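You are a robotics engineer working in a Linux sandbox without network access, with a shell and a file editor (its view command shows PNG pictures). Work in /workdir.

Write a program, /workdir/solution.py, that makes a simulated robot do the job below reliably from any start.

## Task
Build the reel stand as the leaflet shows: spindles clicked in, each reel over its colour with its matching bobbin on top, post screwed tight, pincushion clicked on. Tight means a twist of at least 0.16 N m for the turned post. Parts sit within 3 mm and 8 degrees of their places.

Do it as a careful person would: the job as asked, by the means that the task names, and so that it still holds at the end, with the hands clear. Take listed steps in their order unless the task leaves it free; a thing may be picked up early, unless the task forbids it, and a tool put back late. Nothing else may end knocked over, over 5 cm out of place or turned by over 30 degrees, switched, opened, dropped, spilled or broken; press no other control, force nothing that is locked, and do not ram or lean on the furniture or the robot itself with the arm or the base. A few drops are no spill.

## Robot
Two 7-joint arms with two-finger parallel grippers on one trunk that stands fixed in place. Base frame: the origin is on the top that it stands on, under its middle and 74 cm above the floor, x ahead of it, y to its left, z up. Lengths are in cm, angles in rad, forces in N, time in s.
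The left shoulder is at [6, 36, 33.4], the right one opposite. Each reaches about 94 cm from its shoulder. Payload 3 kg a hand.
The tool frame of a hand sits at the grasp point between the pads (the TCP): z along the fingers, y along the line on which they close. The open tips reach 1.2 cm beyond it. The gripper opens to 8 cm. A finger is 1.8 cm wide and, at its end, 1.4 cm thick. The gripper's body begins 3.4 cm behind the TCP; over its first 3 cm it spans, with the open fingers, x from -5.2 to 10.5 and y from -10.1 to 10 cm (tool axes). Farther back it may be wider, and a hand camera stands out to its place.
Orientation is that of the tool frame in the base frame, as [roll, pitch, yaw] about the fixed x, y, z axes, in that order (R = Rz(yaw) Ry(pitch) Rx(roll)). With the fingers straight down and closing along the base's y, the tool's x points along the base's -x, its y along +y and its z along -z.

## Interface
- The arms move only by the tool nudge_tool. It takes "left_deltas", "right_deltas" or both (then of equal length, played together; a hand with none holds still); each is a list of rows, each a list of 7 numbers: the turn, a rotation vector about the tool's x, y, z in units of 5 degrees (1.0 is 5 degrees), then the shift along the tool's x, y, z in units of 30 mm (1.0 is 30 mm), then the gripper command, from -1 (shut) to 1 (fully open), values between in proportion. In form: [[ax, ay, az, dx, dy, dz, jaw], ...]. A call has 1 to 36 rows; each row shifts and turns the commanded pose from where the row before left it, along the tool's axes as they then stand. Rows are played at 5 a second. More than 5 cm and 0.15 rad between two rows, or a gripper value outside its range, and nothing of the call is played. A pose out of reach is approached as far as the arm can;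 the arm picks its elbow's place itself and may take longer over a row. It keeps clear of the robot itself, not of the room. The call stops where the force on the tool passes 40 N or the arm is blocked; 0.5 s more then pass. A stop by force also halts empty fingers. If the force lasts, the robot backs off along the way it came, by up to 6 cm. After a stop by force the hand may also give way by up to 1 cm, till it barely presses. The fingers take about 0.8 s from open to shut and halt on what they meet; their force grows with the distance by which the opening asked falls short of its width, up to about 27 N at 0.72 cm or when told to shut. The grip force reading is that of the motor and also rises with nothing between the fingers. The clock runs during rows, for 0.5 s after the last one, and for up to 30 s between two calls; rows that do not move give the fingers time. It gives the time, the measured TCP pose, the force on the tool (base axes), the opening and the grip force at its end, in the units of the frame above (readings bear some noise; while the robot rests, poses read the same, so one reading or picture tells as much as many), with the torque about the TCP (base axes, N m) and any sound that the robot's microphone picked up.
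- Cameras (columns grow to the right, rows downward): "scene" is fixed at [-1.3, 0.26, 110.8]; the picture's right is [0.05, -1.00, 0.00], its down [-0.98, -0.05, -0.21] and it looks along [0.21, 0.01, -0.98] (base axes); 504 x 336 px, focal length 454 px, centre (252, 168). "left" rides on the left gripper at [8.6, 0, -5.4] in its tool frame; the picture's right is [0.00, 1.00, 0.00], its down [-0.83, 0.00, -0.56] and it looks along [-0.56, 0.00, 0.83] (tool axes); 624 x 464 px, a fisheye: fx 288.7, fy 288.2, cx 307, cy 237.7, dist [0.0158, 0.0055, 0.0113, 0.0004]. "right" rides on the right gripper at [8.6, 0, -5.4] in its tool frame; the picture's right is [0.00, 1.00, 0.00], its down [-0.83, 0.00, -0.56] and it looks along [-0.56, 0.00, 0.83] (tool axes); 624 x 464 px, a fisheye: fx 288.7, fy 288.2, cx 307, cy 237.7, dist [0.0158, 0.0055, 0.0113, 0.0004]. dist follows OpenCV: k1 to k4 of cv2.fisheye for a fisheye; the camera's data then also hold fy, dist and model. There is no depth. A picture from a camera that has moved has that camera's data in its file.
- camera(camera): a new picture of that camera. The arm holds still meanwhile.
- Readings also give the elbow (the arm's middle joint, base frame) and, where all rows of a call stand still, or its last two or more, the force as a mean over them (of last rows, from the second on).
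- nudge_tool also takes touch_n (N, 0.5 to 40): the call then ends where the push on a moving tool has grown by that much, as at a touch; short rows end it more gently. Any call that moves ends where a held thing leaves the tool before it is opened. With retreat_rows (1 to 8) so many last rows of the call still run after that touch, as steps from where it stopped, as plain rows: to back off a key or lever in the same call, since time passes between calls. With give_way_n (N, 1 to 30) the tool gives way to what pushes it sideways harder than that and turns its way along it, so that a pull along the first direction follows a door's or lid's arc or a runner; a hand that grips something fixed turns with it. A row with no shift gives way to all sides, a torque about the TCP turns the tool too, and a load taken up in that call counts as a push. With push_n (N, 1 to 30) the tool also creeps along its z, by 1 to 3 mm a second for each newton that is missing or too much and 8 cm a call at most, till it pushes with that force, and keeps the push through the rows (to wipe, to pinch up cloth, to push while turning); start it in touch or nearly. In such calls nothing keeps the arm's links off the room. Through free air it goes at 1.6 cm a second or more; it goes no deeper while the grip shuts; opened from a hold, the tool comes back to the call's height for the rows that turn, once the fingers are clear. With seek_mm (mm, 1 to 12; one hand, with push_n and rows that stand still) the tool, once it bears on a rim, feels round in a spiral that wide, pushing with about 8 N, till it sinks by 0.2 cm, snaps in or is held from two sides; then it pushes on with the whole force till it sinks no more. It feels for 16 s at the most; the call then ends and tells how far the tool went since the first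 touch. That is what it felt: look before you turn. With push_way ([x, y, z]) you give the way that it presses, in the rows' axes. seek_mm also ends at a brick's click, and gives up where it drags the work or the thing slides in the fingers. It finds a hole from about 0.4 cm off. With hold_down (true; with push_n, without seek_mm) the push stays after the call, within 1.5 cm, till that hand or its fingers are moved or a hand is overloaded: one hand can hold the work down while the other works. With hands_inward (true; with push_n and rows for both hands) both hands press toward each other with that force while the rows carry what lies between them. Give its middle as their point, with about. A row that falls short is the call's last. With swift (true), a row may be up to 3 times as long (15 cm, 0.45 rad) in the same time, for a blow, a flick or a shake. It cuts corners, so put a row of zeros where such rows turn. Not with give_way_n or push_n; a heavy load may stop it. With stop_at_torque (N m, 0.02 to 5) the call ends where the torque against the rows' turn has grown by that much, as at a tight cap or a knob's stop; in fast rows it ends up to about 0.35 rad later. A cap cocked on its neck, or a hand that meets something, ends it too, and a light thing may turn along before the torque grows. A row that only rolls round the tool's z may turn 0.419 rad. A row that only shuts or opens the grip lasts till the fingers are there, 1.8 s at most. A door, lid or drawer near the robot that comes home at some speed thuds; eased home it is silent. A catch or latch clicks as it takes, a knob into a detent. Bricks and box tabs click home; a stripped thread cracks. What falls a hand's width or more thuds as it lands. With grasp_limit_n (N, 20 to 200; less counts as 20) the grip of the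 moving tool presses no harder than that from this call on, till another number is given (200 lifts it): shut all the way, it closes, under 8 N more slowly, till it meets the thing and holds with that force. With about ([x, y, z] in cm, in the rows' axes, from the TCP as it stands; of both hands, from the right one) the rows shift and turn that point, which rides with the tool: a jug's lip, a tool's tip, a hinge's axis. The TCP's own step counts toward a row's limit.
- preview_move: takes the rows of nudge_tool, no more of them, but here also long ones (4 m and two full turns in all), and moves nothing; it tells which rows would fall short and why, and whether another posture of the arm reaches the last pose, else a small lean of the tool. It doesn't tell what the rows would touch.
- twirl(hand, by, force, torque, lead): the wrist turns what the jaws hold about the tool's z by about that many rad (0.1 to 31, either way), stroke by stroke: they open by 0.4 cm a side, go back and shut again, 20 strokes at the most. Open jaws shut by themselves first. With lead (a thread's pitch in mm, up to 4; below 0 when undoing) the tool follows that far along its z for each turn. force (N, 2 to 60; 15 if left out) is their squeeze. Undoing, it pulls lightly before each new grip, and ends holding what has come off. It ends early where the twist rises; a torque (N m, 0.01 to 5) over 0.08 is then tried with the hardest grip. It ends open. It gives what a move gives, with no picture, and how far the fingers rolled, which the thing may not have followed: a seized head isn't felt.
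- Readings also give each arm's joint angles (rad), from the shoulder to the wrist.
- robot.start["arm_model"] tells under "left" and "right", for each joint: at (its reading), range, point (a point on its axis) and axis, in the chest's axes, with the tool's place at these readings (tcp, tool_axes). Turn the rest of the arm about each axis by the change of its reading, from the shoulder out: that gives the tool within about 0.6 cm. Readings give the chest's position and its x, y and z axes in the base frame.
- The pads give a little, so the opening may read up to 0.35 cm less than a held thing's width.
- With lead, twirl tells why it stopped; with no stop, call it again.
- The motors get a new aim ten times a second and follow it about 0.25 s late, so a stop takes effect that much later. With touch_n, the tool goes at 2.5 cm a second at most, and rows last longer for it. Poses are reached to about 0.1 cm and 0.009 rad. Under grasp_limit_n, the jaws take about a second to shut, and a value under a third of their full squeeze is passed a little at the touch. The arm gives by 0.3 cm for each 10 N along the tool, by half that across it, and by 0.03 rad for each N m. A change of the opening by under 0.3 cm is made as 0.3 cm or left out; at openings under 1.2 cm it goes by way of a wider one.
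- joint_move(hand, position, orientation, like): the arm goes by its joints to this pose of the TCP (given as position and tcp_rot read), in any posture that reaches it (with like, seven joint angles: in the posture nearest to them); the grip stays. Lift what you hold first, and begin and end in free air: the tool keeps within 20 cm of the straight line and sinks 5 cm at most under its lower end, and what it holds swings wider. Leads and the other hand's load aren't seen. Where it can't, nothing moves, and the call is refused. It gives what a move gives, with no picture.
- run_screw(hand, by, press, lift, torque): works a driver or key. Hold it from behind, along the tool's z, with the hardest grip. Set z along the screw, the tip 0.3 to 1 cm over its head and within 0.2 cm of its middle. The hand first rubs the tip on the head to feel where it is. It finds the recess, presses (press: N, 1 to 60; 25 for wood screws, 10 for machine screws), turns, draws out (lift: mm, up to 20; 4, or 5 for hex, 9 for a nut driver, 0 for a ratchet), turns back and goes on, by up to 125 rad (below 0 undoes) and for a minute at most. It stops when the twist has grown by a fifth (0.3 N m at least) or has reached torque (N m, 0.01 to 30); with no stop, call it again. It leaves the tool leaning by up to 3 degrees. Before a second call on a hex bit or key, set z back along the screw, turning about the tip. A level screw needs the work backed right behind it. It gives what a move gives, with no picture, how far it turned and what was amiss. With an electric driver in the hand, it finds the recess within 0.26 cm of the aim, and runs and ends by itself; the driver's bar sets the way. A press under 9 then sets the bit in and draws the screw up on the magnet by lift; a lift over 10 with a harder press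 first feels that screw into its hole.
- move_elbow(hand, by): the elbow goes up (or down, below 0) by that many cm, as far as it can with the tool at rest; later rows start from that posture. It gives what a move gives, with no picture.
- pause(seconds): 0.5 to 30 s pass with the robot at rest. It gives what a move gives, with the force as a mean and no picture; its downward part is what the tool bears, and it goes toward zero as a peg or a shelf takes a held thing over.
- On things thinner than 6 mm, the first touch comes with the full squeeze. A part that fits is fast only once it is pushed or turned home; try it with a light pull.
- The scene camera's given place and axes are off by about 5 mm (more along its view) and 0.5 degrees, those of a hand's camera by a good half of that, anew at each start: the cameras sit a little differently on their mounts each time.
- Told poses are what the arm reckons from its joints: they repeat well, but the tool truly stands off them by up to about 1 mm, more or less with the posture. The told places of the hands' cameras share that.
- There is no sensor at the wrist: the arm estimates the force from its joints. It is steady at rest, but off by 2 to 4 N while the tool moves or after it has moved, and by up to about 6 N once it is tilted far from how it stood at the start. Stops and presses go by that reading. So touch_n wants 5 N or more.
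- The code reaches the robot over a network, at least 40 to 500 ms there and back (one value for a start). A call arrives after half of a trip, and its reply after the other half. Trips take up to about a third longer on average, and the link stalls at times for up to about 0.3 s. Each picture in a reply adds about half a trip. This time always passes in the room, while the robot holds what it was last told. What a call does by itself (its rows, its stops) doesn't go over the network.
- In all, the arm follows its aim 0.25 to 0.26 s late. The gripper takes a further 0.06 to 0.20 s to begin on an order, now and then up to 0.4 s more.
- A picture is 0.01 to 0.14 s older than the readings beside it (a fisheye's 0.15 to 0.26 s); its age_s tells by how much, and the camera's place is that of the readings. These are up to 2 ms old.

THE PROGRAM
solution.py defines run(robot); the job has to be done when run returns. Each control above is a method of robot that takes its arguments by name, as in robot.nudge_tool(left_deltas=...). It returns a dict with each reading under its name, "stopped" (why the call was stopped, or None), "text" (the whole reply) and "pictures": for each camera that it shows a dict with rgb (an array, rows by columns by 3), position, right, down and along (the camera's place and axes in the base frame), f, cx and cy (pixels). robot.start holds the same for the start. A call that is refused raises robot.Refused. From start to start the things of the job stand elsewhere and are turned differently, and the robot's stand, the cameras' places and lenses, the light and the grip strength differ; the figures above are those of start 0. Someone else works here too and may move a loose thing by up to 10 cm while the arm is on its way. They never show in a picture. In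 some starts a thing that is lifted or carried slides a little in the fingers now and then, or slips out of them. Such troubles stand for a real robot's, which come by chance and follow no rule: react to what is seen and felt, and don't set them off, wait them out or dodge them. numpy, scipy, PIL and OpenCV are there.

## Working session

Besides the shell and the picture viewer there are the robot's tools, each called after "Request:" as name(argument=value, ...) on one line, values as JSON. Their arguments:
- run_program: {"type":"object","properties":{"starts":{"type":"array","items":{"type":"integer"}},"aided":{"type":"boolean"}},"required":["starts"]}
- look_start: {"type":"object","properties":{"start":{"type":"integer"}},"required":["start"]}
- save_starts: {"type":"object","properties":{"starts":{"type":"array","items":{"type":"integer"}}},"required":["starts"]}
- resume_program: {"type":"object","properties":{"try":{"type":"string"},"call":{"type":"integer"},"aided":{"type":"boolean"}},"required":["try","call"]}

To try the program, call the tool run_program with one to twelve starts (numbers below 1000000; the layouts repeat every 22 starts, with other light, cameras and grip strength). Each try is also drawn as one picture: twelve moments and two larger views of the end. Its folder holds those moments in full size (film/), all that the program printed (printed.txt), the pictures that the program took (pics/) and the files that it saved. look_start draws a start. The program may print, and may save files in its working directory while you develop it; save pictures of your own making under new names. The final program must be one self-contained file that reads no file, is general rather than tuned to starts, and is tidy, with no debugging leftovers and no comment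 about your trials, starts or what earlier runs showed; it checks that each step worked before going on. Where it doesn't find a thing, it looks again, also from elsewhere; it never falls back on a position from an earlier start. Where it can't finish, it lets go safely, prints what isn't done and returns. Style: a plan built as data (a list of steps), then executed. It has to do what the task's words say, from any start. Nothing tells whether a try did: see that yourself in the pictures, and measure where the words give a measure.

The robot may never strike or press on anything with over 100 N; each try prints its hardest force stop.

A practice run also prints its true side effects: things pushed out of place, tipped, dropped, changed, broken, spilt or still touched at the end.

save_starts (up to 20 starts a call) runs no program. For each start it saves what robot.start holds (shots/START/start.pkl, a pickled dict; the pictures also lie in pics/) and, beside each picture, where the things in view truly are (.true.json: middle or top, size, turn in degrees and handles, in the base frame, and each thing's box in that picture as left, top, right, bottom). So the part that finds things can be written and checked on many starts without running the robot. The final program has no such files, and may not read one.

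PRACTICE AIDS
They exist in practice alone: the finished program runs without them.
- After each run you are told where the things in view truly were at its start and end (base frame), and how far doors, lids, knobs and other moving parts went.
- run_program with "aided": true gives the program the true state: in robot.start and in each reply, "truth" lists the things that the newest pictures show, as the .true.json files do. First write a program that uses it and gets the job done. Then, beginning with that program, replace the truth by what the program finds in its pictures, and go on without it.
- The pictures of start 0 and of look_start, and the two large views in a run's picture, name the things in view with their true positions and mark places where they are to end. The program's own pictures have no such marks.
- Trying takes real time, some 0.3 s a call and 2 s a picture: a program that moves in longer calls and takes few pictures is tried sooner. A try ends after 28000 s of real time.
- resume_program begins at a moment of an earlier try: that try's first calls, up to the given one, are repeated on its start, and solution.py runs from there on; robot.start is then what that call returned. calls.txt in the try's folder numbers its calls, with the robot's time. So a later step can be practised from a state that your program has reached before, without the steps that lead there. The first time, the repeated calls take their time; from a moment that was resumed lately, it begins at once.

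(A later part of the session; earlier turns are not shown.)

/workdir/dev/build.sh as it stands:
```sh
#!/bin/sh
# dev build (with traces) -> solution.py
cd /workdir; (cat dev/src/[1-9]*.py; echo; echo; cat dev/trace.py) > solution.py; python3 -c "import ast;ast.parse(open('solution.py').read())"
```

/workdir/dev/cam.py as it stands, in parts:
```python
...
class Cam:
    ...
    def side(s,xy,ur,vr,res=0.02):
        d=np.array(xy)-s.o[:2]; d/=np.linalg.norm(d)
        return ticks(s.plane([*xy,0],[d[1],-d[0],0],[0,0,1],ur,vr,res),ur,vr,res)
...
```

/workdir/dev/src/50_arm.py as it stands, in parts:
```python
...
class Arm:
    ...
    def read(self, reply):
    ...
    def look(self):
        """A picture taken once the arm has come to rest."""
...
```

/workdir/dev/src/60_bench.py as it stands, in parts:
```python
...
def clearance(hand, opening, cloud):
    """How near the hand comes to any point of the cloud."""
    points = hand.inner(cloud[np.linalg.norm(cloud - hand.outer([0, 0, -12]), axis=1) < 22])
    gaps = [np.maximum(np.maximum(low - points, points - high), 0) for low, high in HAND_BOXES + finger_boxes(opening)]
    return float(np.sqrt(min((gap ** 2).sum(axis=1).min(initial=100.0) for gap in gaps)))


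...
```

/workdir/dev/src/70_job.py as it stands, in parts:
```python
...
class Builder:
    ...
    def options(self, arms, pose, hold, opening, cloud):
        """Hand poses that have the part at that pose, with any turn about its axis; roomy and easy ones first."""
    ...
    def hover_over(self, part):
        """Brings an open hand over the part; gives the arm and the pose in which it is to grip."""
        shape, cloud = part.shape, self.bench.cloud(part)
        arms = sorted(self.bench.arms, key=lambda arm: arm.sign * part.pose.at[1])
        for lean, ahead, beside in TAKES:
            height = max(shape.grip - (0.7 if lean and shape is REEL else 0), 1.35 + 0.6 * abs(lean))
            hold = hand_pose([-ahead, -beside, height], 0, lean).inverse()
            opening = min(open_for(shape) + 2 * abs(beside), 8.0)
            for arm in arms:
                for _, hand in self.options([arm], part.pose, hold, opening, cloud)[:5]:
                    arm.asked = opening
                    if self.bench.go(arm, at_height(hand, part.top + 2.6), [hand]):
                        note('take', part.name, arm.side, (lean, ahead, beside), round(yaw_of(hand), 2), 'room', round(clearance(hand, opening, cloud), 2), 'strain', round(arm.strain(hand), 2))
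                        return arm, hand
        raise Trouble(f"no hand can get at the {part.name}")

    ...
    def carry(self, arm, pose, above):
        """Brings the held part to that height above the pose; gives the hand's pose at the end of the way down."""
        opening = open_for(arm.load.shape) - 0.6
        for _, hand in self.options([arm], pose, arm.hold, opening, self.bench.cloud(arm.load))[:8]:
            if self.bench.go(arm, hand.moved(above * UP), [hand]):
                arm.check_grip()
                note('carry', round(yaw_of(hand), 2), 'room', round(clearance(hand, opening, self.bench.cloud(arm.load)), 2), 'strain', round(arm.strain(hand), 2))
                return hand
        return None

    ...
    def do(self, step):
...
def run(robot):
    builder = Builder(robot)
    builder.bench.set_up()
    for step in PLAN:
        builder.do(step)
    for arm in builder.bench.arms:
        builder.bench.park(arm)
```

```bash
cd /workdir; python3 - <<'E'
s=open('dev/src/70_job.py').read()
s=s.replace('''        for _, hand in self.options([arm], pose, arm.hold, opening, self.bench.cloud(arm.load))[:8]:''','''        mates = [part for part in self.bench.parts if np.linalg.norm((part.pose.at - pose.at)[:2]) < 1]
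        cloud = self.bench.cloud(arm.load, *mates)
        for _, hand in self.options([arm], pose, arm.hold, opening, cloud)[:8]:''').replace("round(clearance(hand, opening, self.bench.cloud(arm.load)), 2)","round(clearance(hand, opening, cloud), 2)")
s=s.replace('''        builder.do(step)
''','''        try:
            builder.do(step)
        except Trouble as trouble:
            print(step.label, trouble)
            note('TROUBLE', step.label, trouble)
            [arm.look() for arm in builder.bench.arms]
            return
''')
open('dev/src/70_job.py','w').write(s)
E
cat > dev/trace.py <<'E'
np.set_printoptions(precision=3,suppress=True,linewidth=220)
LOG=[]
def note(*a):
    if not LOG: LOG.append(open('log.txt','w'))
    print(*a,file=LOG[0],flush=True)
def trace(arm, aim, options=None):
    r=arm.reply
    extra=[l for l in r['text'].split('\n') if not l.startswith(('left','right','chest','t:','head pan','stops so'))]
    note(f"   [{r['t']}] {arm.side[0]} {arm.pose.at} err {(arm.pose.at-aim.at).round(2)} f {arm.force} tz {arm.torque[2]} w {arm.opening} {options or ''} {(r['stopped'] or '')[:90]} {' | '.join(e for e in extra if not e.startswith('stopped'))[:200]}")
E
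dev/build.sh
```

```text
(no output)
```

Request:
run_program(starts=[0,1,2,3], aided=true)

```text
start 0: the program ran to its end; ended at 1537 s after 1232 calls; force stops 0; side effects: none; picture: runs/022_start0/film.png
truly, at the start (base frame, cm): stepped base middle [26.5, -1.9, 2.4], turned -114.0 degrees; red reel middle [40.7, 17.8, 2.3], turned -166.0 degrees; red bobbin middle [13.9, -24.8, 0.6], turned -168.0 degrees; yellow reel middle [17.5, 18.3, 2.3], turned 157.0 degrees; yellow bobbin middle [18.3, -20.3, 0.6], turned -160.0 degrees; green reel middle [20.8, 35.1, 2.3], turned 166.0 degrees; green bobbin middle [26.2, -19.7, 0.6], turned 176.0 degrees; blue reel middle [20.6, 24.7, 2.3], turned -166.0 degrees; blue bobbin middle [28.7, -27.2, 0.6], turned 178.0 degrees; purple reel middle [30.9, 17.6, 2.3], turned 175.0 degrees; purple bobbin middle [24.3, -24.4, 0.6], turned 160.0 degrees; pink reel middle [27.4, 25.0, 2.3], turned 155.0 degrees; pink bobbin middle [42.9, -8.8, 0.6], turned 161.0 degrees; spindle middle [36.3, -23.2, 5.4], turned -163.0 degrees; spindle middle [37.5, -27.2, 5.4], turned -163.0 degrees; spindle middle [38.8, -31.3, 5.4], turned -163.0 degrees
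truly, at the end (base frame, cm): stepped base middle [26.6, -3.9, 2.4], turned -110.0 degrees; red reel middle [32.9, 4.6, 8.3], turned -166.0 degrees; red bobbin middle [32.9, 4.6, 11.1], turned 149.0 degrees; yellow reel middle [30.8, -1.0, 8.3], turned 145.0 degrees; yellow bobbin middle [30.8, -1.0, 11.1], turned -135.0 degrees; green reel middle [28.8, -6.5, 8.3], turned 76.0 degrees; green bobbin middle [28.8, -6.5, 11.1], turned 176.0 degrees; blue reel middle [27.4, 6.7, 5.9], turned -157.0 degrees; blue bobbin middle [27.4, 6.7, 8.7], turned -145.0 degrees; purple reel middle [25.3, 1.1, 5.9], turned -69.0 degrees; purple bobbin middle [25.3, 1.1, 8.7], turned 133.0 degrees; pink reel middle [23.2, -4.4, 5.9], turned -143.0 degrees; pink bobbin middle [23.2, -4.5, 8.7], turned 38.0 degrees; spindle middle [23.2, -4.5, 5.8], turned -161.0 degrees; spindle middle [25.3, 1.1, 5.8], turned -154.0 degrees; spindle middle [27.3, 6.8, 5.8], turned -145.0 degrees
post screwed onto the stud the post did not get tight

start 1: the program ran to its end; ended at 168 s after 131 calls; force stops 0; side effects: ss spindle2 is still touched; picture: runs/022_start1/film.png
truly, at the start (base frame, cm): stepped base middle [22.0, -3.3, 2.4], turned -92.0 degrees; red reel middle [28.6, 24.0, 2.3], turned 164.0 degrees; yellow reel middle [12.5, 15.4, 2.3], turned -155.0 degrees; yellow bobbin middle [31.8, -35.9, 0.6], turned -148.0 degrees; green reel middle [22.4, 31.5, 2.3], turned -172.0 degrees; blue reel middle [37.0, 19.2, 2.3], turned -148.0 degrees; blue bobbin middle [32.7, -13.2, 0.6], turned -154.0 degrees; purple reel middle [35.4, 12.9, 2.3], turned -180.0 degrees; purple bobbin middle [28.1, -28.9, 0.6], turned -152.0 degrees; pink reel middle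 [17.8, 23.6, 2.3], turned 172.0 degrees; pink bobbin middle [37.6, -7.6, 0.6], turned 168.0 degrees; spindle middle [33.4, -18.1, 5.4], turned -179.0 degrees; spindle middle [33.5, -22.3, 5.4], turned -179.0 degrees; spindle middle [33.6, -26.5, 5.4], turned -179.0 degrees; spindle middle [37.6, -18.0, 5.4], turned -179.0 degrees; spindle middle [37.7, -22.2, 5.4], turned -179.0 degrees
truly, at the end (base frame, cm): stepped base middle [22.0, -3.3, 2.4], turned -92.0 degrees; red reel middle [28.6, 24.0, 2.3], turned 164.0 degrees; red bobbin middle [14.8, -24.2, 0.6], turned 177.0 degrees; yellow reel middle [12.5, 15.4, 2.3], turned -155.0 degrees; yellow bobbin middle [31.8, -35.9, 0.6], turned -148.0 degrees; green bobbin middle [11.1, -17.2, 0.6], turned 147.0 degrees; blue reel middle [37.0, 19.2, 2.3], turned -148.0 degrees; blue bobbin middle [32.7, -13.2, 0.6], turned -154.0 degrees; purple reel middle [35.4, 12.9, 2.3], turned -180.0 degrees; purple bobbin middle [28.1, -28.9, 0.6], turned -152.0 degrees; pink reel middle [17.8, 23.6, 2.3], turned 172.0 degrees; pink bobbin middle [37.6, -7.6, 0.6], turned 168.0 degrees; spindle middle [19.0, -4.9, 5.8], turned -162.0 degrees; spindle middle [19.2, 1.1, 5.8], turned -164.0 degrees; spindle middle [19.4, 7.2, 7.2], turned -165.0 degrees; spindle middle [37.6, -18.0, 5.4], turned -179.0 degrees
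spindle in the blue socket the spindle did not slip into place

start 2: the program ran to its end; ended at 586 s after 683 calls; force stops 0; side effects: ss reel green is still touched; picture: runs/022_start2/film.png
truly, at the start (base frame, cm): stepped base middle [30.7, -0.6, 2.4], turned -77.0 degrees; red reel middle [29.1, 27.2, 2.3], turned -176.0 degrees; red bobbin middle [9.5, -19.1, 0.6], turned 158.0 degrees; yellow reel middle [18.2, 16.7, 2.3], turned -180.0 degrees; yellow bobbin middle [14.5, -23.4, 0.6], turned -160.0 degrees; green reel middle [22.4, 36.0, 2.3], turned -160.0 degrees; green bobbin middle [14.8, -10.9, 0.6], turned -166.0 degrees; blue reel middle [28.8, 35.4, 2.3], turned 176.0 degrees; blue bobbin middle [29.0, -26.3, 0.6], turned -178.0 degrees; purple reel middle [15.8, 10.2, 2.3], turned -165.0 degrees; purple bobbin middle [20.8, -21.8, 0.6], turned 146.0 degrees; pink reel middle [9.1, 13.7, 2.3], turned 155.0 degrees; pink bobbin middle [28.7, -20.8, 0.6], turned -176.0 degrees; spindle middle [34.6, -23.4, 5.4], turned -171.0 degrees; spindle middle [35.3, -27.6, 5.4], turned -171.0 degrees; spindle middle [36.0, -31.7, 5.4], turned -171.0 degrees
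truly, at the end (base frame, cm): stepped base middle [30.7, -0.6, 2.4], turned -77.0 degrees; red reel middle [29.1, 27.2, 2.3], turned -176.0 degrees; red bobbin middle [9.5, -19.1, 0.6], turned 158.0 degrees; yellow reel middle [18.2, 16.7, 2.3], turned -180.0 degrees; yellow bobbin middle [14.5, -23.4, 0.6], turned -160.0 degrees; green reel middle [22.4, 36.0, 4.8], turned -165.0 degrees; green bobbin middle [14.8, -10.9, 0.6], turned -166.0 degrees; blue reel middle [28.8, 35.4, 2.3], turned 176.0 degrees; blue bobbin middle [29.0, -26.3, 0.6], turned -178.0 degrees; purple reel middle [15.8, 10.2, 2.3], turned -165.0 degrees; purple bobbin middle [20.8, -21.8, 0.6], turned 146.0 degrees; pink reel middle [9.1, 13.7, 2.3], turned 155.0 degrees; pink bobbin middle [28.7, -20.8, 0.6], turned -176.0 degrees; spindle middle [28.2, -3.0, 5.8], turned -155.0 degrees; spindle middle [26.8, 2.8, 5.8], turned -148.0 degrees; spindle middle [25.5, 8.7, 5.8], turned -144.0 degrees
green reel on its spindle there is no free spot for the green reel

start 3: the program ran to its end; ended at 611 s after 377 calls; force stops 0; side effects: none; picture: runs/022_start3/film.png
truly, at the start (base frame, cm): stepped base middle [26.2, -0.4, 2.4], turned -70.0 degrees; red reel middle [33.9, 24.4, 2.3], turned 159.0 degrees; red bobbin middle [23.5, -35.3, 0.6], turned -164.0 degrees; yellow reel middle [20.2, 21.2, 2.3], turned 174.0 degrees; yellow bobbin middle [23.5, -30.8, 0.6], turned -179.0 degrees; green reel middle [19.8, 30.5, 2.3], turned 147.0 degrees; green bobbin middle [21.3, -20.9, 0.6], turned -154.0 degrees; blue reel middle [34.8, 32.4, 2.3], turned 169.0 degrees; blue bobbin middle [25.8, -18.2, 0.6], turned 160.0 degrees; purple reel middle [40.4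, 13.3, 2.3], turned 161.0 degrees; purple bobbin middle [14.5, -23.9, 0.6], turned 169.0 degrees; pink reel middle [26.6, 23.0, 2.3], turned -178.0 degrees; pink bobbin middle [25.8, -25.0, 0.6], turned 151.0 degrees; spindle middle [37.2, -21.8, 5.4], turned 169.0 degrees; spindle middle [36.4, -26.0, 5.4], turned 169.0 degrees; spindle middle [35.6, -30.1, 5.4], turned 169.0 degrees
truly, at the end (base frame, cm): stepped base middle [26.1, -0.3, 2.4], turned -70.0 degrees; red reel middle [25.4, 10.2, 8.3], turned 156.0 degrees; red bobbin middle [23.5, -35.3, 0.6], turned -164.0 degrees; yellow reel middle [27.5, 4.6, 8.3], turned 141.0 degrees; yellow bobbin middle [27.5, 4.6, 11.1], turned -121.0 degrees; green reel middle [29.5, -1.0, 8.3], turned 77.0 degrees; green bobbin middle [29.5, -1.0, 11.1], turned -134.0 degrees; blue bobbin middle [25.8, -18.2, 0.6], turned 160.0 degrees; purple bobbin middle [14.5, -23.9, 0.6], turned 169.0 degrees; pink bobbin middle [25.8, -25.0, 0.6], turned 151.0 degrees; spindle middle [23.9, -3.0, 5.8], turned -155.0 degrees; spindle middle [21.8, 2.6, 5.8], turned -156.0 degrees; spindle middle [19.8, 8.3, 5.8], turned -158.0 degrees; spindle middle [29.5, -1.0, 8.2], turned 170.0 degrees; spindle middle [27.5, 4.7, 8.2], turned 180.0 degrees; spindle middle [25.4, 10.3, 8.2], turned 180.0 degrees
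red bobbin on its spindle the left arm did not get where it was sent
```

```bash
cd /workdir && ls && ls dev dev/src runs | head -80 && wc -l dev/src/*
```

```text
data
dev
pics
runs
shots
solution.py
start0
tmp
dev:
build.sh
cam.py
exp.sh
lib0.py
lib1.py
off.py
sheet.py
src
trace.py

dev/src:
10_head.py
20_shapes.py
30_view.py
40_find.py
50_arm.py
60_bench.py
70_job.py

runs:
003_start0
004_start13
005_start13
006_start13
007_start0
007_start1
007_start10
007_start13
007_start14
007_start17
007_start18
007_start2
007_start21
007_start4
007_start6
007_start9
008_start1
008_start14
008_start15
008_start19
008_start20
008_start4
008_start6
008_start9
009_start4
010_start0
011_start1
012_start1
013_start1
014_start1
015_start0
016_start0
017_start0
018_start0
019_start0
020_start0
021_start0
022_start0
022_start1
022_start2
022_start3
   65 dev/src/10_head.py
  177 dev/src/20_shapes.py
  122 dev/src/30_view.py
  241 dev/src/40_find.py
  133 dev/src/50_arm.py
  125 dev/src/60_bench.py
  209 dev/src/70_job.py
 1072 total
```

```bash
cd /workdir && cat dev/src/10_head.py dev/src/20_shapes.py dev/src/30_view.py
```

```text
"""Builds the reel stand with two arms, guided by the hands' cameras.

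Lengths are in cm, angles in rad and forces in N, in the robot's base frame unless said otherwise.
"""
import itertools
from dataclasses import dataclass, field, replace

import cv2
import numpy as np
from scipy.spatial import cKDTree
from scipy.spatial.transform import Rotation

UP = np.array([0.0, 0.0, 1.0])


class Trouble(Exception):
    """A step did not go as it should."""


def unit(v):
    v = np.asarray(v, float)
    return v / (np.linalg.norm(v, axis=-1, keepdims=True) + 1e-12)


def turn(vector):
    """The rotation matrix of a rotation vector."""
    return cv2.Rodrigues(np.asarray(vector, float))[0]


def circle(count):
    """Unit vectors evenly spread round the z axis."""
    angles = (np.arange(count) + 0.5) * 2 * np.pi / count
    return np.c_[np.cos(angles), np.sin(angles), np.zeros(count)]


@dataclass(frozen=True, eq=False)
class Pose:
    at: np.ndarray
    axes: np.ndarray = field(default_factory=lambda: np.eye(3))

    def outer(self, points):
        """Points of this frame, given in the frame round it."""
        return np.asarray(points, float) @ self.axes.T + self.at

    def inner(self, points):
        return (np.asarray(points, float) - self.at) @ self.axes

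    def __mul__(self, other):
        return Pose(self.outer(other.at), self.axes @ other.axes)

    def inverse(self):
        return Pose(-self.at @ self.axes, self.axes.T)

    def moved(self, shift, spin=(0, 0, 0)):
        return Pose(self.at + shift, turn(spin) @ self.axes)

    @property
    def axis(self):
        return self.axes[:, 2]


def standing(x, y, z=0.0, yaw=0.0):
    return Pose(np.array([x, y, z], float), turn(yaw * UP))


# ---------------------------------------------------------------- shapes

def crosses_box(start, ends, low, high):
    """Which of the sight lines from start to ends pass through a box."""
    run = ends - start
    run = np.where(np.abs(run) < 1e-9, 1e-9, run)
    first, second = (low - start) / run, (high - start) / run
    enter, leave = np.minimum(first, second).max(-1), np.maximum(first, second).min(-1)
    return (enter < leave) & (enter < 1) & (leave > 0)


def rim(radius, centre):
    """Points and tangents of a level circle."""
    out = circle(int(np.clip(24 * radius, 12, 40)))
    return centre + radius * out, np.cross(UP, out)


def joined(pairs):
    return tuple(np.vstack(part) for part in zip(*pairs))


class Lathe:
    """A part that is round about its z axis.

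    The profile lists (radius, height) from the foot up. Rims are the circles that show as edges,
    `paint` numbers the profile's coloured stretches, and `grip` is the TCP's height on the part.
    """

    def __init__(self, name, profile, rims, paint=(), grip=0.0):
        self.name, self.grip = name, grip
        self.profile = np.array(profile, float)
        self.radius, self.height = self.profile.max(axis=0)
        self.rims = joined(rim(radius, height * UP) for radius, height in rims)
        patches = []
        for k, (start, end) in enumerate(zip(self.profile, self.profile[1:])):
            length = np.linalg.norm(end - start)
            count = int(np.ceil(length / 0.3))
            normal = unit([end[1] - start[1], start[0] - end[0]])
            patches += [(*(start + (end - start) * (i + 0.5) / count), *normal, length / count, k in paint)
                        for i in range(count)]
        self.bands = np.array(patches)
        out = circle(12)
        self.cloud = np.vstack([r * out + z * UP for r, z in self.bands[:, :2]])
        self.normals = np.vstack([across * out + up * UP for across, up in self.bands[:, 2:4]])
        self.areas = np.repeat(self.bands[:, 0] * self.bands[:, 4], len(out))
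        self.painted = np.repeat(self.bands[:, 5] > 0, len(out))

    def radius_at(self, heights):
        return np.interp(heights, self.profile[:, 1] + 1e-6 * np.arange(len(self.profile)), self.profile[:, 0])

    def hides(self, eye, points, skip=0.25):
        towards = unit(eye - points)
        nearest = np.maximum(((0.5 * self.height * UP - points) * towards).sum(-1), 0)
        half = np.hypot(self.radius, self.height / 2)
        runs = np.maximum(nearest[:, None] - half, skip) + np.arange(0, 2 * half, 0.2)
        along = points[:, None] + runs[..., None] * towards[:, None]
        return (np.hypot(along[..., 0], along[..., 1]) < self.radius_at(along[..., 2]) - 0.03).any(axis=1)

    def outline(self, eye):
        """The rims and the silhouette that can be seen from the eye, as points and tangents."""
        radius, height, across, up = self.bands[self.bands[:, 2] > 0.15, :4].T
        cosine = (across * radius - up * (eye[2] - height)) / (across * np.hypot(eye[0], eye[1]) + 1e-9)
        pairs = [self.rims]
        for side in (-1, 1):
            angle = np.arctan2(eye[1], eye[0]) + side * np.arccos(np.clip(cosine, -1, 1))
            out = np.c_[np.cos(angle), np.sin(angle), 0 * angle]
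            points = radius[:, None] * out + height[:, None] * UP
            tangents = unit(np.cross(across[:, None] * out + up[:, None] * UP, eye - points))
            pairs.append((points[np.abs(cosine) < 1], tangents[np.abs(cosine) < 1]))
        points, tangents = joined(pairs)
        seen = ~self.hides(eye, points)
        return points[seen], tangents[seen]


class Blocks:
    """A thing made of boxes, each given by two corners; their top edges and the marks show as edges."""

    def __init__(self, name, boxes, marks=()):
        self.name = name
        self.boxes = [(np.array(low, float), np.array(high, float)) for low, high in boxes]
        self.radius = max(np.abs(np.array(box)[:, :2]).max() for box in self.boxes)
        self.height = max(high[2] for _, high in self.boxes)
        edges, cloud = list(marks), []
        for low, high in self.boxes:
            corners = np.array([[low[0], low[1]], [high[0], low[1]], [high[0], high[1]], [low[0], high[1]]])
            corners = np.c_[corners, np.full(4, high[2])]
            for start, end in zip(corners, np.roll(corners, 1, axis=0)):
                points = np.linspace(start, end, int(np.linalg.norm(end - start) / 0.6) + 2)[1:-1]
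                edges.append((points, np.tile(unit(end - start), (len(points), 1))))
            spans = [np.linspace(a, b, int((b - a) / 0.8) + 2) for a, b in zip(low, high)]
            grid = np.stack(np.meshgrid(*spans), -1).reshape(-1, 3)
            cloud.append(grid[(np.isclose(grid, low) | np.isclose(grid, high)).any(axis=1)])
        self.edges, self.cloud = joined(edges), np.vstack(cloud)

    def hides(self, eye, points):
        return np.any([crosses_box(eye, points, low + 0.03, high - 0.03) for low, high in self.boxes], axis=0)

    def outline(self, eye):
        seen = ~self.hides(eye, self.edges[0])
        return self.edges[0][seen], self.edges[1][seen]


# The places on the base and the rack are given in their own frames.
SOCKETS = {"red": (-10.25, 3.0, 4.8), "yellow": (-4.25, 3.0, 4.8), "green": (1.75, 3.0, 4.8),
           "blue": (-10.25, -3.0, 2.4), "purple": (-4.25, -3.0, 2.4), "pink": (1.75, -3.0, 2.4)}
STUD = (9.5, 0.0, 2.4)
RACK_SLOTS = [(x, y, 0.6) for x in (-2.1, 2.1) for y in (4.2, 0.0, -4.2)]
TENON, COLLAR_TOP, SHOULDER = 1.4, 2.6, 6.0

BASE = Blocks("base", [((-13.7, -5.95, 0), (13.7, 5.95, 2.4)), ((-13.7, 0, 2.4), (5.2, 5.95, 4.8))],
              [rim(2.2, np.array(socket)) for socket in SOCKETS.values()])
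RACK = Blocks("rack", [((-3.8, -6.0, 0), (3.8, 6.0, 2.0))])
LEAFLET = Blocks("leaflet", [((0, -20.9, -0.3), (30, 20.9, 0))])
LEAFLET_LEAN = 1.05
SPINDLE = Lathe("spindle", [(0, 0), (0.3, 0), (0.38, 0.3), (0.38, 1.4), (0.7, 1.4), (0.7, 2.6), (0.3, 2.6), (0.3, 9.1),
                            (0.17, 9.6), (0, 9.6)], rims=[(0.7, 1.4), (0.7, 2.6), (0.17, 9.6)], grip=8.6)
REEL = Lathe("reel", [(0, 0), (1.55, 0), (1.55, 0.4), (1.45, 0.4), (1.45, 4.1), (1.55, 4.1), (1.55, 4.5),
                      (1.15, 4.5), (0.4, 4.5), (0, 4.5)],
             rims=[(1.55, 0), (1.55, 4.1), (1.55, 4.5), (1.15, 4.5), (0.36, 4.5)], paint=[3, 7], grip=4.2)
BOBBIN = Lathe("bobbin", [(0, 0), (1.05, 0), (1.05, 1.2), (0.35, 1.2), (0, 1.2)],
               rims=[(1.05, 0), (1.05, 1.2), (0.35, 1.2)], paint=[1, 2], grip=1.4)
POST = Lathe("post", [(0, 0), (1.52, 0), (1.52, 0.6), (1.2, 1.05), (1.22, 1.6), (1.4, 2.4), (1.4, 4.8), (1.22, 6.0),
                      (0.6, 6.0), (0.6, 6.75), (0.48, 7.0), (0, 7.0)],
             rims=[(1.52, 0), (1.22, 6.0), (0.48, 7.0)], grip=4.6)
CUSHION = Lathe("pincushion", [(0, 0), (1.55, 0), (2.22, 1.18), (2.52, 1.7), (2.62, 2.3), (2.48, 3.0), (2.05, 3.65),
                               (1.3, 4.2), (0.6, 4.42), (0, 4.48)],
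                rims=[(1.55, 0), (2.22, 1.18)], paint=range(2, 9), grip=2.3)


@dataclass(eq=False)
class Thing:
    shape: object
    pose: Pose
    colour: str = ""
    on: object = None

    @property
    def name(self):
        return f"{self.colour} {self.shape.name}".strip()

    @property
    def middle(self):
        return self.pose.outer(0.5 * self.shape.height * UP)

    @property
    def top(self):
        return self.pose.outer(self.shape.cloud)[:, 2].max()

    def hides(self, eye, points):
        return self.shape.hides(self.pose.inner(eye), self.pose.inner(points))


# The hand as boxes in the tool's frame: body, camera, its bracket, the box opposite, and the wrist.
HAND_BOXES = [(np.array(low), np.array(high)) for low, high in (
    ((-2.0, -10.3, -10.5), (2.0, 10.3, -3.35)), ((7.2, -1.7, -8.6), (11.1, 1.7, -5.0)),
    ((2.0, -1.7, -10.0), (7.2, 1.7, -7.0)), ((-5.5, -4.0, -8.5), (-2.0, 4.0, -4.6)),
    ((-3.2, -10.5, -12.5), (3.2, 10.5, -5.5)), ((-6.0, -6.0, -30.0), (6.0, 8.0, -10.5)))]


def corners(boxes):
    return np.array([corner for box in boxes for corner in itertools.product(*zip(*box))])


HAND_OUTLINE = np.vstack([np.linspace(start, end, 7) for box in HAND_BOXES[:5]
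                          for start, end in itertools.combinations(corners([box]), 2)])


def finger_boxes(opening):
    """The two fingers as boxes in the tool's frame, each from the tip up."""
    boxes = []
    for inner, outer, top, bottom in ((0.0, 1.45, -0.6, 1.2), (0.75, 2.2, -1.5, -0.6), (1.5, 2.7, -3.4, -1.5)):
        near, far = opening / 2 + inner, opening / 2 + outer
        boxes.append((np.array([-0.95, near, top]), np.array([0.95, far, bottom])))
        boxes.append((np.array([-0.95, -far, top]), np.array([0.95, -near, bottom])))
    return boxes


# ---------------------------------------------------------------- pictures

TABLE_RGB = np.array([195.0, 170.0, 120.0])
# Each colour's windows: hue (middle and half range, in degrees), saturation (least, most), least brightness.
COLOURS = {"red": [(0, 14, 0.52, 1.1, 0.15)], "yellow": [(54, 9, 0.48, 1.1, 0.3), (48, 9, 0.7, 1.1, 0.3)],
           "green": [(118, 40, 0.25, 1.1, 0.12)], "blue": [(220, 22, 0.25, 1.1, 0.1)],
           "purple": [(288, 33, 0.24, 1.1, 0.1)], "pink": [(352, 25, 0.11, 0.54, 0.4)],
           "wood": [(36, 10, 0.25, 0.8, 0.25)], "white": [(0, 200, -1.0, 0.2, 0.6)]}


def table_grid(step, xs=(2, 60), ys=(-46, 46)):
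    """Points spread evenly over the table's top."""
    x, y = np.meshgrid(np.arange(*xs, step), np.arange(*ys, step), indexing="ij")
    return np.c_[x.ravel(), y.ravel(), np.zeros(x.size)]


class View:
    """One picture of a hand's fisheye camera, with the place that it was taken from."""

    def __init__(self, picture, tool, opening):
        self.told = Pose(np.array(picture["position"], float),
                         np.array([picture["right"], picture["down"], picture["along"]], float).T)
        self.eye = self.told
        self.focal = np.array([picture["f"], picture.get("fy", picture["f"])])
        self.centre = np.array([picture["cx"], picture["cy"]])
        self.lens = np.r_[np.asarray(picture["dist"])[::-1], 1.0]
        self.tool, self.opening = tool, opening
        self.rgb = cv2.GaussianBlur(picture["rgb"].astype(np.float32), (0, 0), 0.7)
        self.balance()
        self.hsv = cv2.cvtColor(self.rgb / 255, cv2.COLOR_RGB2HSV)
        self.shade = np.log(self.rgb[..., 1] + self.rgb[..., 2] + 20)
        self.masks = {}

    def balance(self):
        """Takes out the camera's brightness and colour cast, going by the table's top."""
        top = table_grid(1.0, (6, 46), (-36, 36))
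        top = top[self.shows(top)]
        top = top[np.argsort(np.linalg.norm(top - self.eye.at, axis=1))[:1600]]
        colours = self.sample(self.project(top)) + 1
        tint = (colours[:, 1] - colours[:, 2]) / colours[:, 1]
        wooden = (tint > 0.1) & (tint < 0.45) & (colours[:, 0] < 1.3 * colours[:, 1])
        if wooden.sum() > 50:
            self.rgb *= (TABLE_RGB / np.median(colours[wooden], axis=0)).astype(np.float32)

    def mask(self, colour):
        """How much each pixel is of that colour, from 0 to 1."""
        if colour not in self.masks:
            h, s, v = cv2.split(self.hsv)
            inside = [np.minimum.reduce([(half - np.abs((h - hue + 180) % 360 - 180)) / 6,
                                         (s - least) / 0.1, (most - s) / 0.1, (v - dark) / 0.1])
                      for hue, half, least, most, dark in COLOURS[colour]]
            self.masks[colour] = np.clip(0.5 + np.max(inside, axis=0), 0, 1)
        return self.masks[colour]

    def correct(self, mount):
        """Allows for how the camera truly sits: a shift and a turn in its own axes."""
        self.eye = self.told * Pose(mount[:3], turn(mount[3:]))

    def project(self, points):
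        q = self.eye.inner(points)
        across = np.hypot(q[..., 0], q[..., 1]) + 1e-9
        angle = np.arctan2(across, q[..., 2])
        bent = angle * np.polyval(self.lens, angle ** 2)
        return q[..., :2] * (bent / across)[..., None] * self.focal + self.centre

    def rays(self, pixels):
        flat = (np.asarray(pixels, float) - self.centre) / self.focal
        angles = np.linspace(0, 1.7, 800)
        angle = np.interp(np.linalg.norm(flat, axis=-1), angles * np.polyval(self.lens, angles ** 2), angles)
        return np.concatenate([unit(flat) * np.sin(angle)[..., None], np.cos(angle)[..., None]], -1) @ self.eye.axes.T

    def sample(self, pixels, image=None):
        image = self.rgb if image is None else image
        flat = np.asarray(pixels, np.float32).reshape(-1, 2)
        padded = np.r_[flat, np.zeros((-len(flat) % 256 + 256, 2), np.float32)].reshape(-1, 256, 2)
        values = cv2.remap(image, padded, None, cv2.INTER_LINEAR).reshape(-1, *image.shape[2:])
        return values[:len(flat)].reshape(np.shape(pixels)[:-1] + image.shape[2:])

    def shows(self, points):
        """Which points lie in the picture, with no part of the own hand in front of them."""
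        pixels = self.project(points)
        height, width = self.rgb.shape[:2]
        inside = np.all((pixels > 4) & (pixels < [width - 5, height - 5]), axis=-1)
        inside &= np.linalg.norm(pixels - self.centre, axis=-1) < 0.49 * width
        eye, ends = self.tool.inner(self.eye.at), self.tool.inner(points)
        for low, high in HAND_BOXES[:1] + finger_boxes(self.opening):
            inside &= ~crosses_box(eye, ends, low - 0.1, high + 0.1)
        return inside

    def edges(self, points, tangents, reach):
        """Looks up to `reach` pixels across a model's edges for the picture's.

        Gives the pixels found, the directions looked along, and the edges' strengths.
        """
        pixels = self.project(points)
        along = unit(self.project(points + 0.01 * tangents) - pixels)
        normals = np.c_[along[:, 1], -along[:, 0]]
        steps = np.arange(-reach - 1, reach + 1.01, 0.5)
        lines = pixels[:, None] + steps[:, None] * normals[:, None]
        strips = sum(self.sample(lines + k * along[:, None]) for k in (-1, 0, 1)) / 3
        slope = np.linalg.norm(strips[:, 2:] - strips[:, :-2], axis=-1)
        inner, before, after = slope[:, 1:-1], slope[:, :-2], slope[:, 2:]
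        peaks = np.where((inner >= before) & (inner >= after), inner, 0)
        best = np.arange(len(pixels)), np.argmax(peaks * np.exp(-(steps[2:-2] / (1.3 * reach)) ** 2), axis=1)
        bend = np.maximum(2 * inner[best] - before[best] - after[best], 1e-6)
        offsets = steps[2:-2][best[1]] + np.clip(0.25 * (after[best] - before[best]) / bend, -0.25, 0.25)
        return pixels + offsets[:, None] * normals, normals, peaks[best]


def least_squares(misses, start, weights, slack, rounds=5, tolerance=0.6):
    """Gauss-Newton steps that let outliers go; `slack` is how far each unknown is expected from zero."""
    x = np.array(start, float)
    pull = np.diag(1 / np.asarray(slack, float) ** 2)
    for _ in range(rounds):
        miss = misses(x)
        slopes = np.array([misses(x + step) - miss for step in 1e-4 * np.eye(len(x))]).T / 1e-4
        spread = max(tolerance, 1.5 * np.median(np.abs(miss)))
        trust = weights / (1 + (miss / spread) ** 2) ** 2
        x -= np.linalg.solve(slopes.T * trust @ slopes + pull, slopes.T * trust @ miss + pull @ x)
    return x
```

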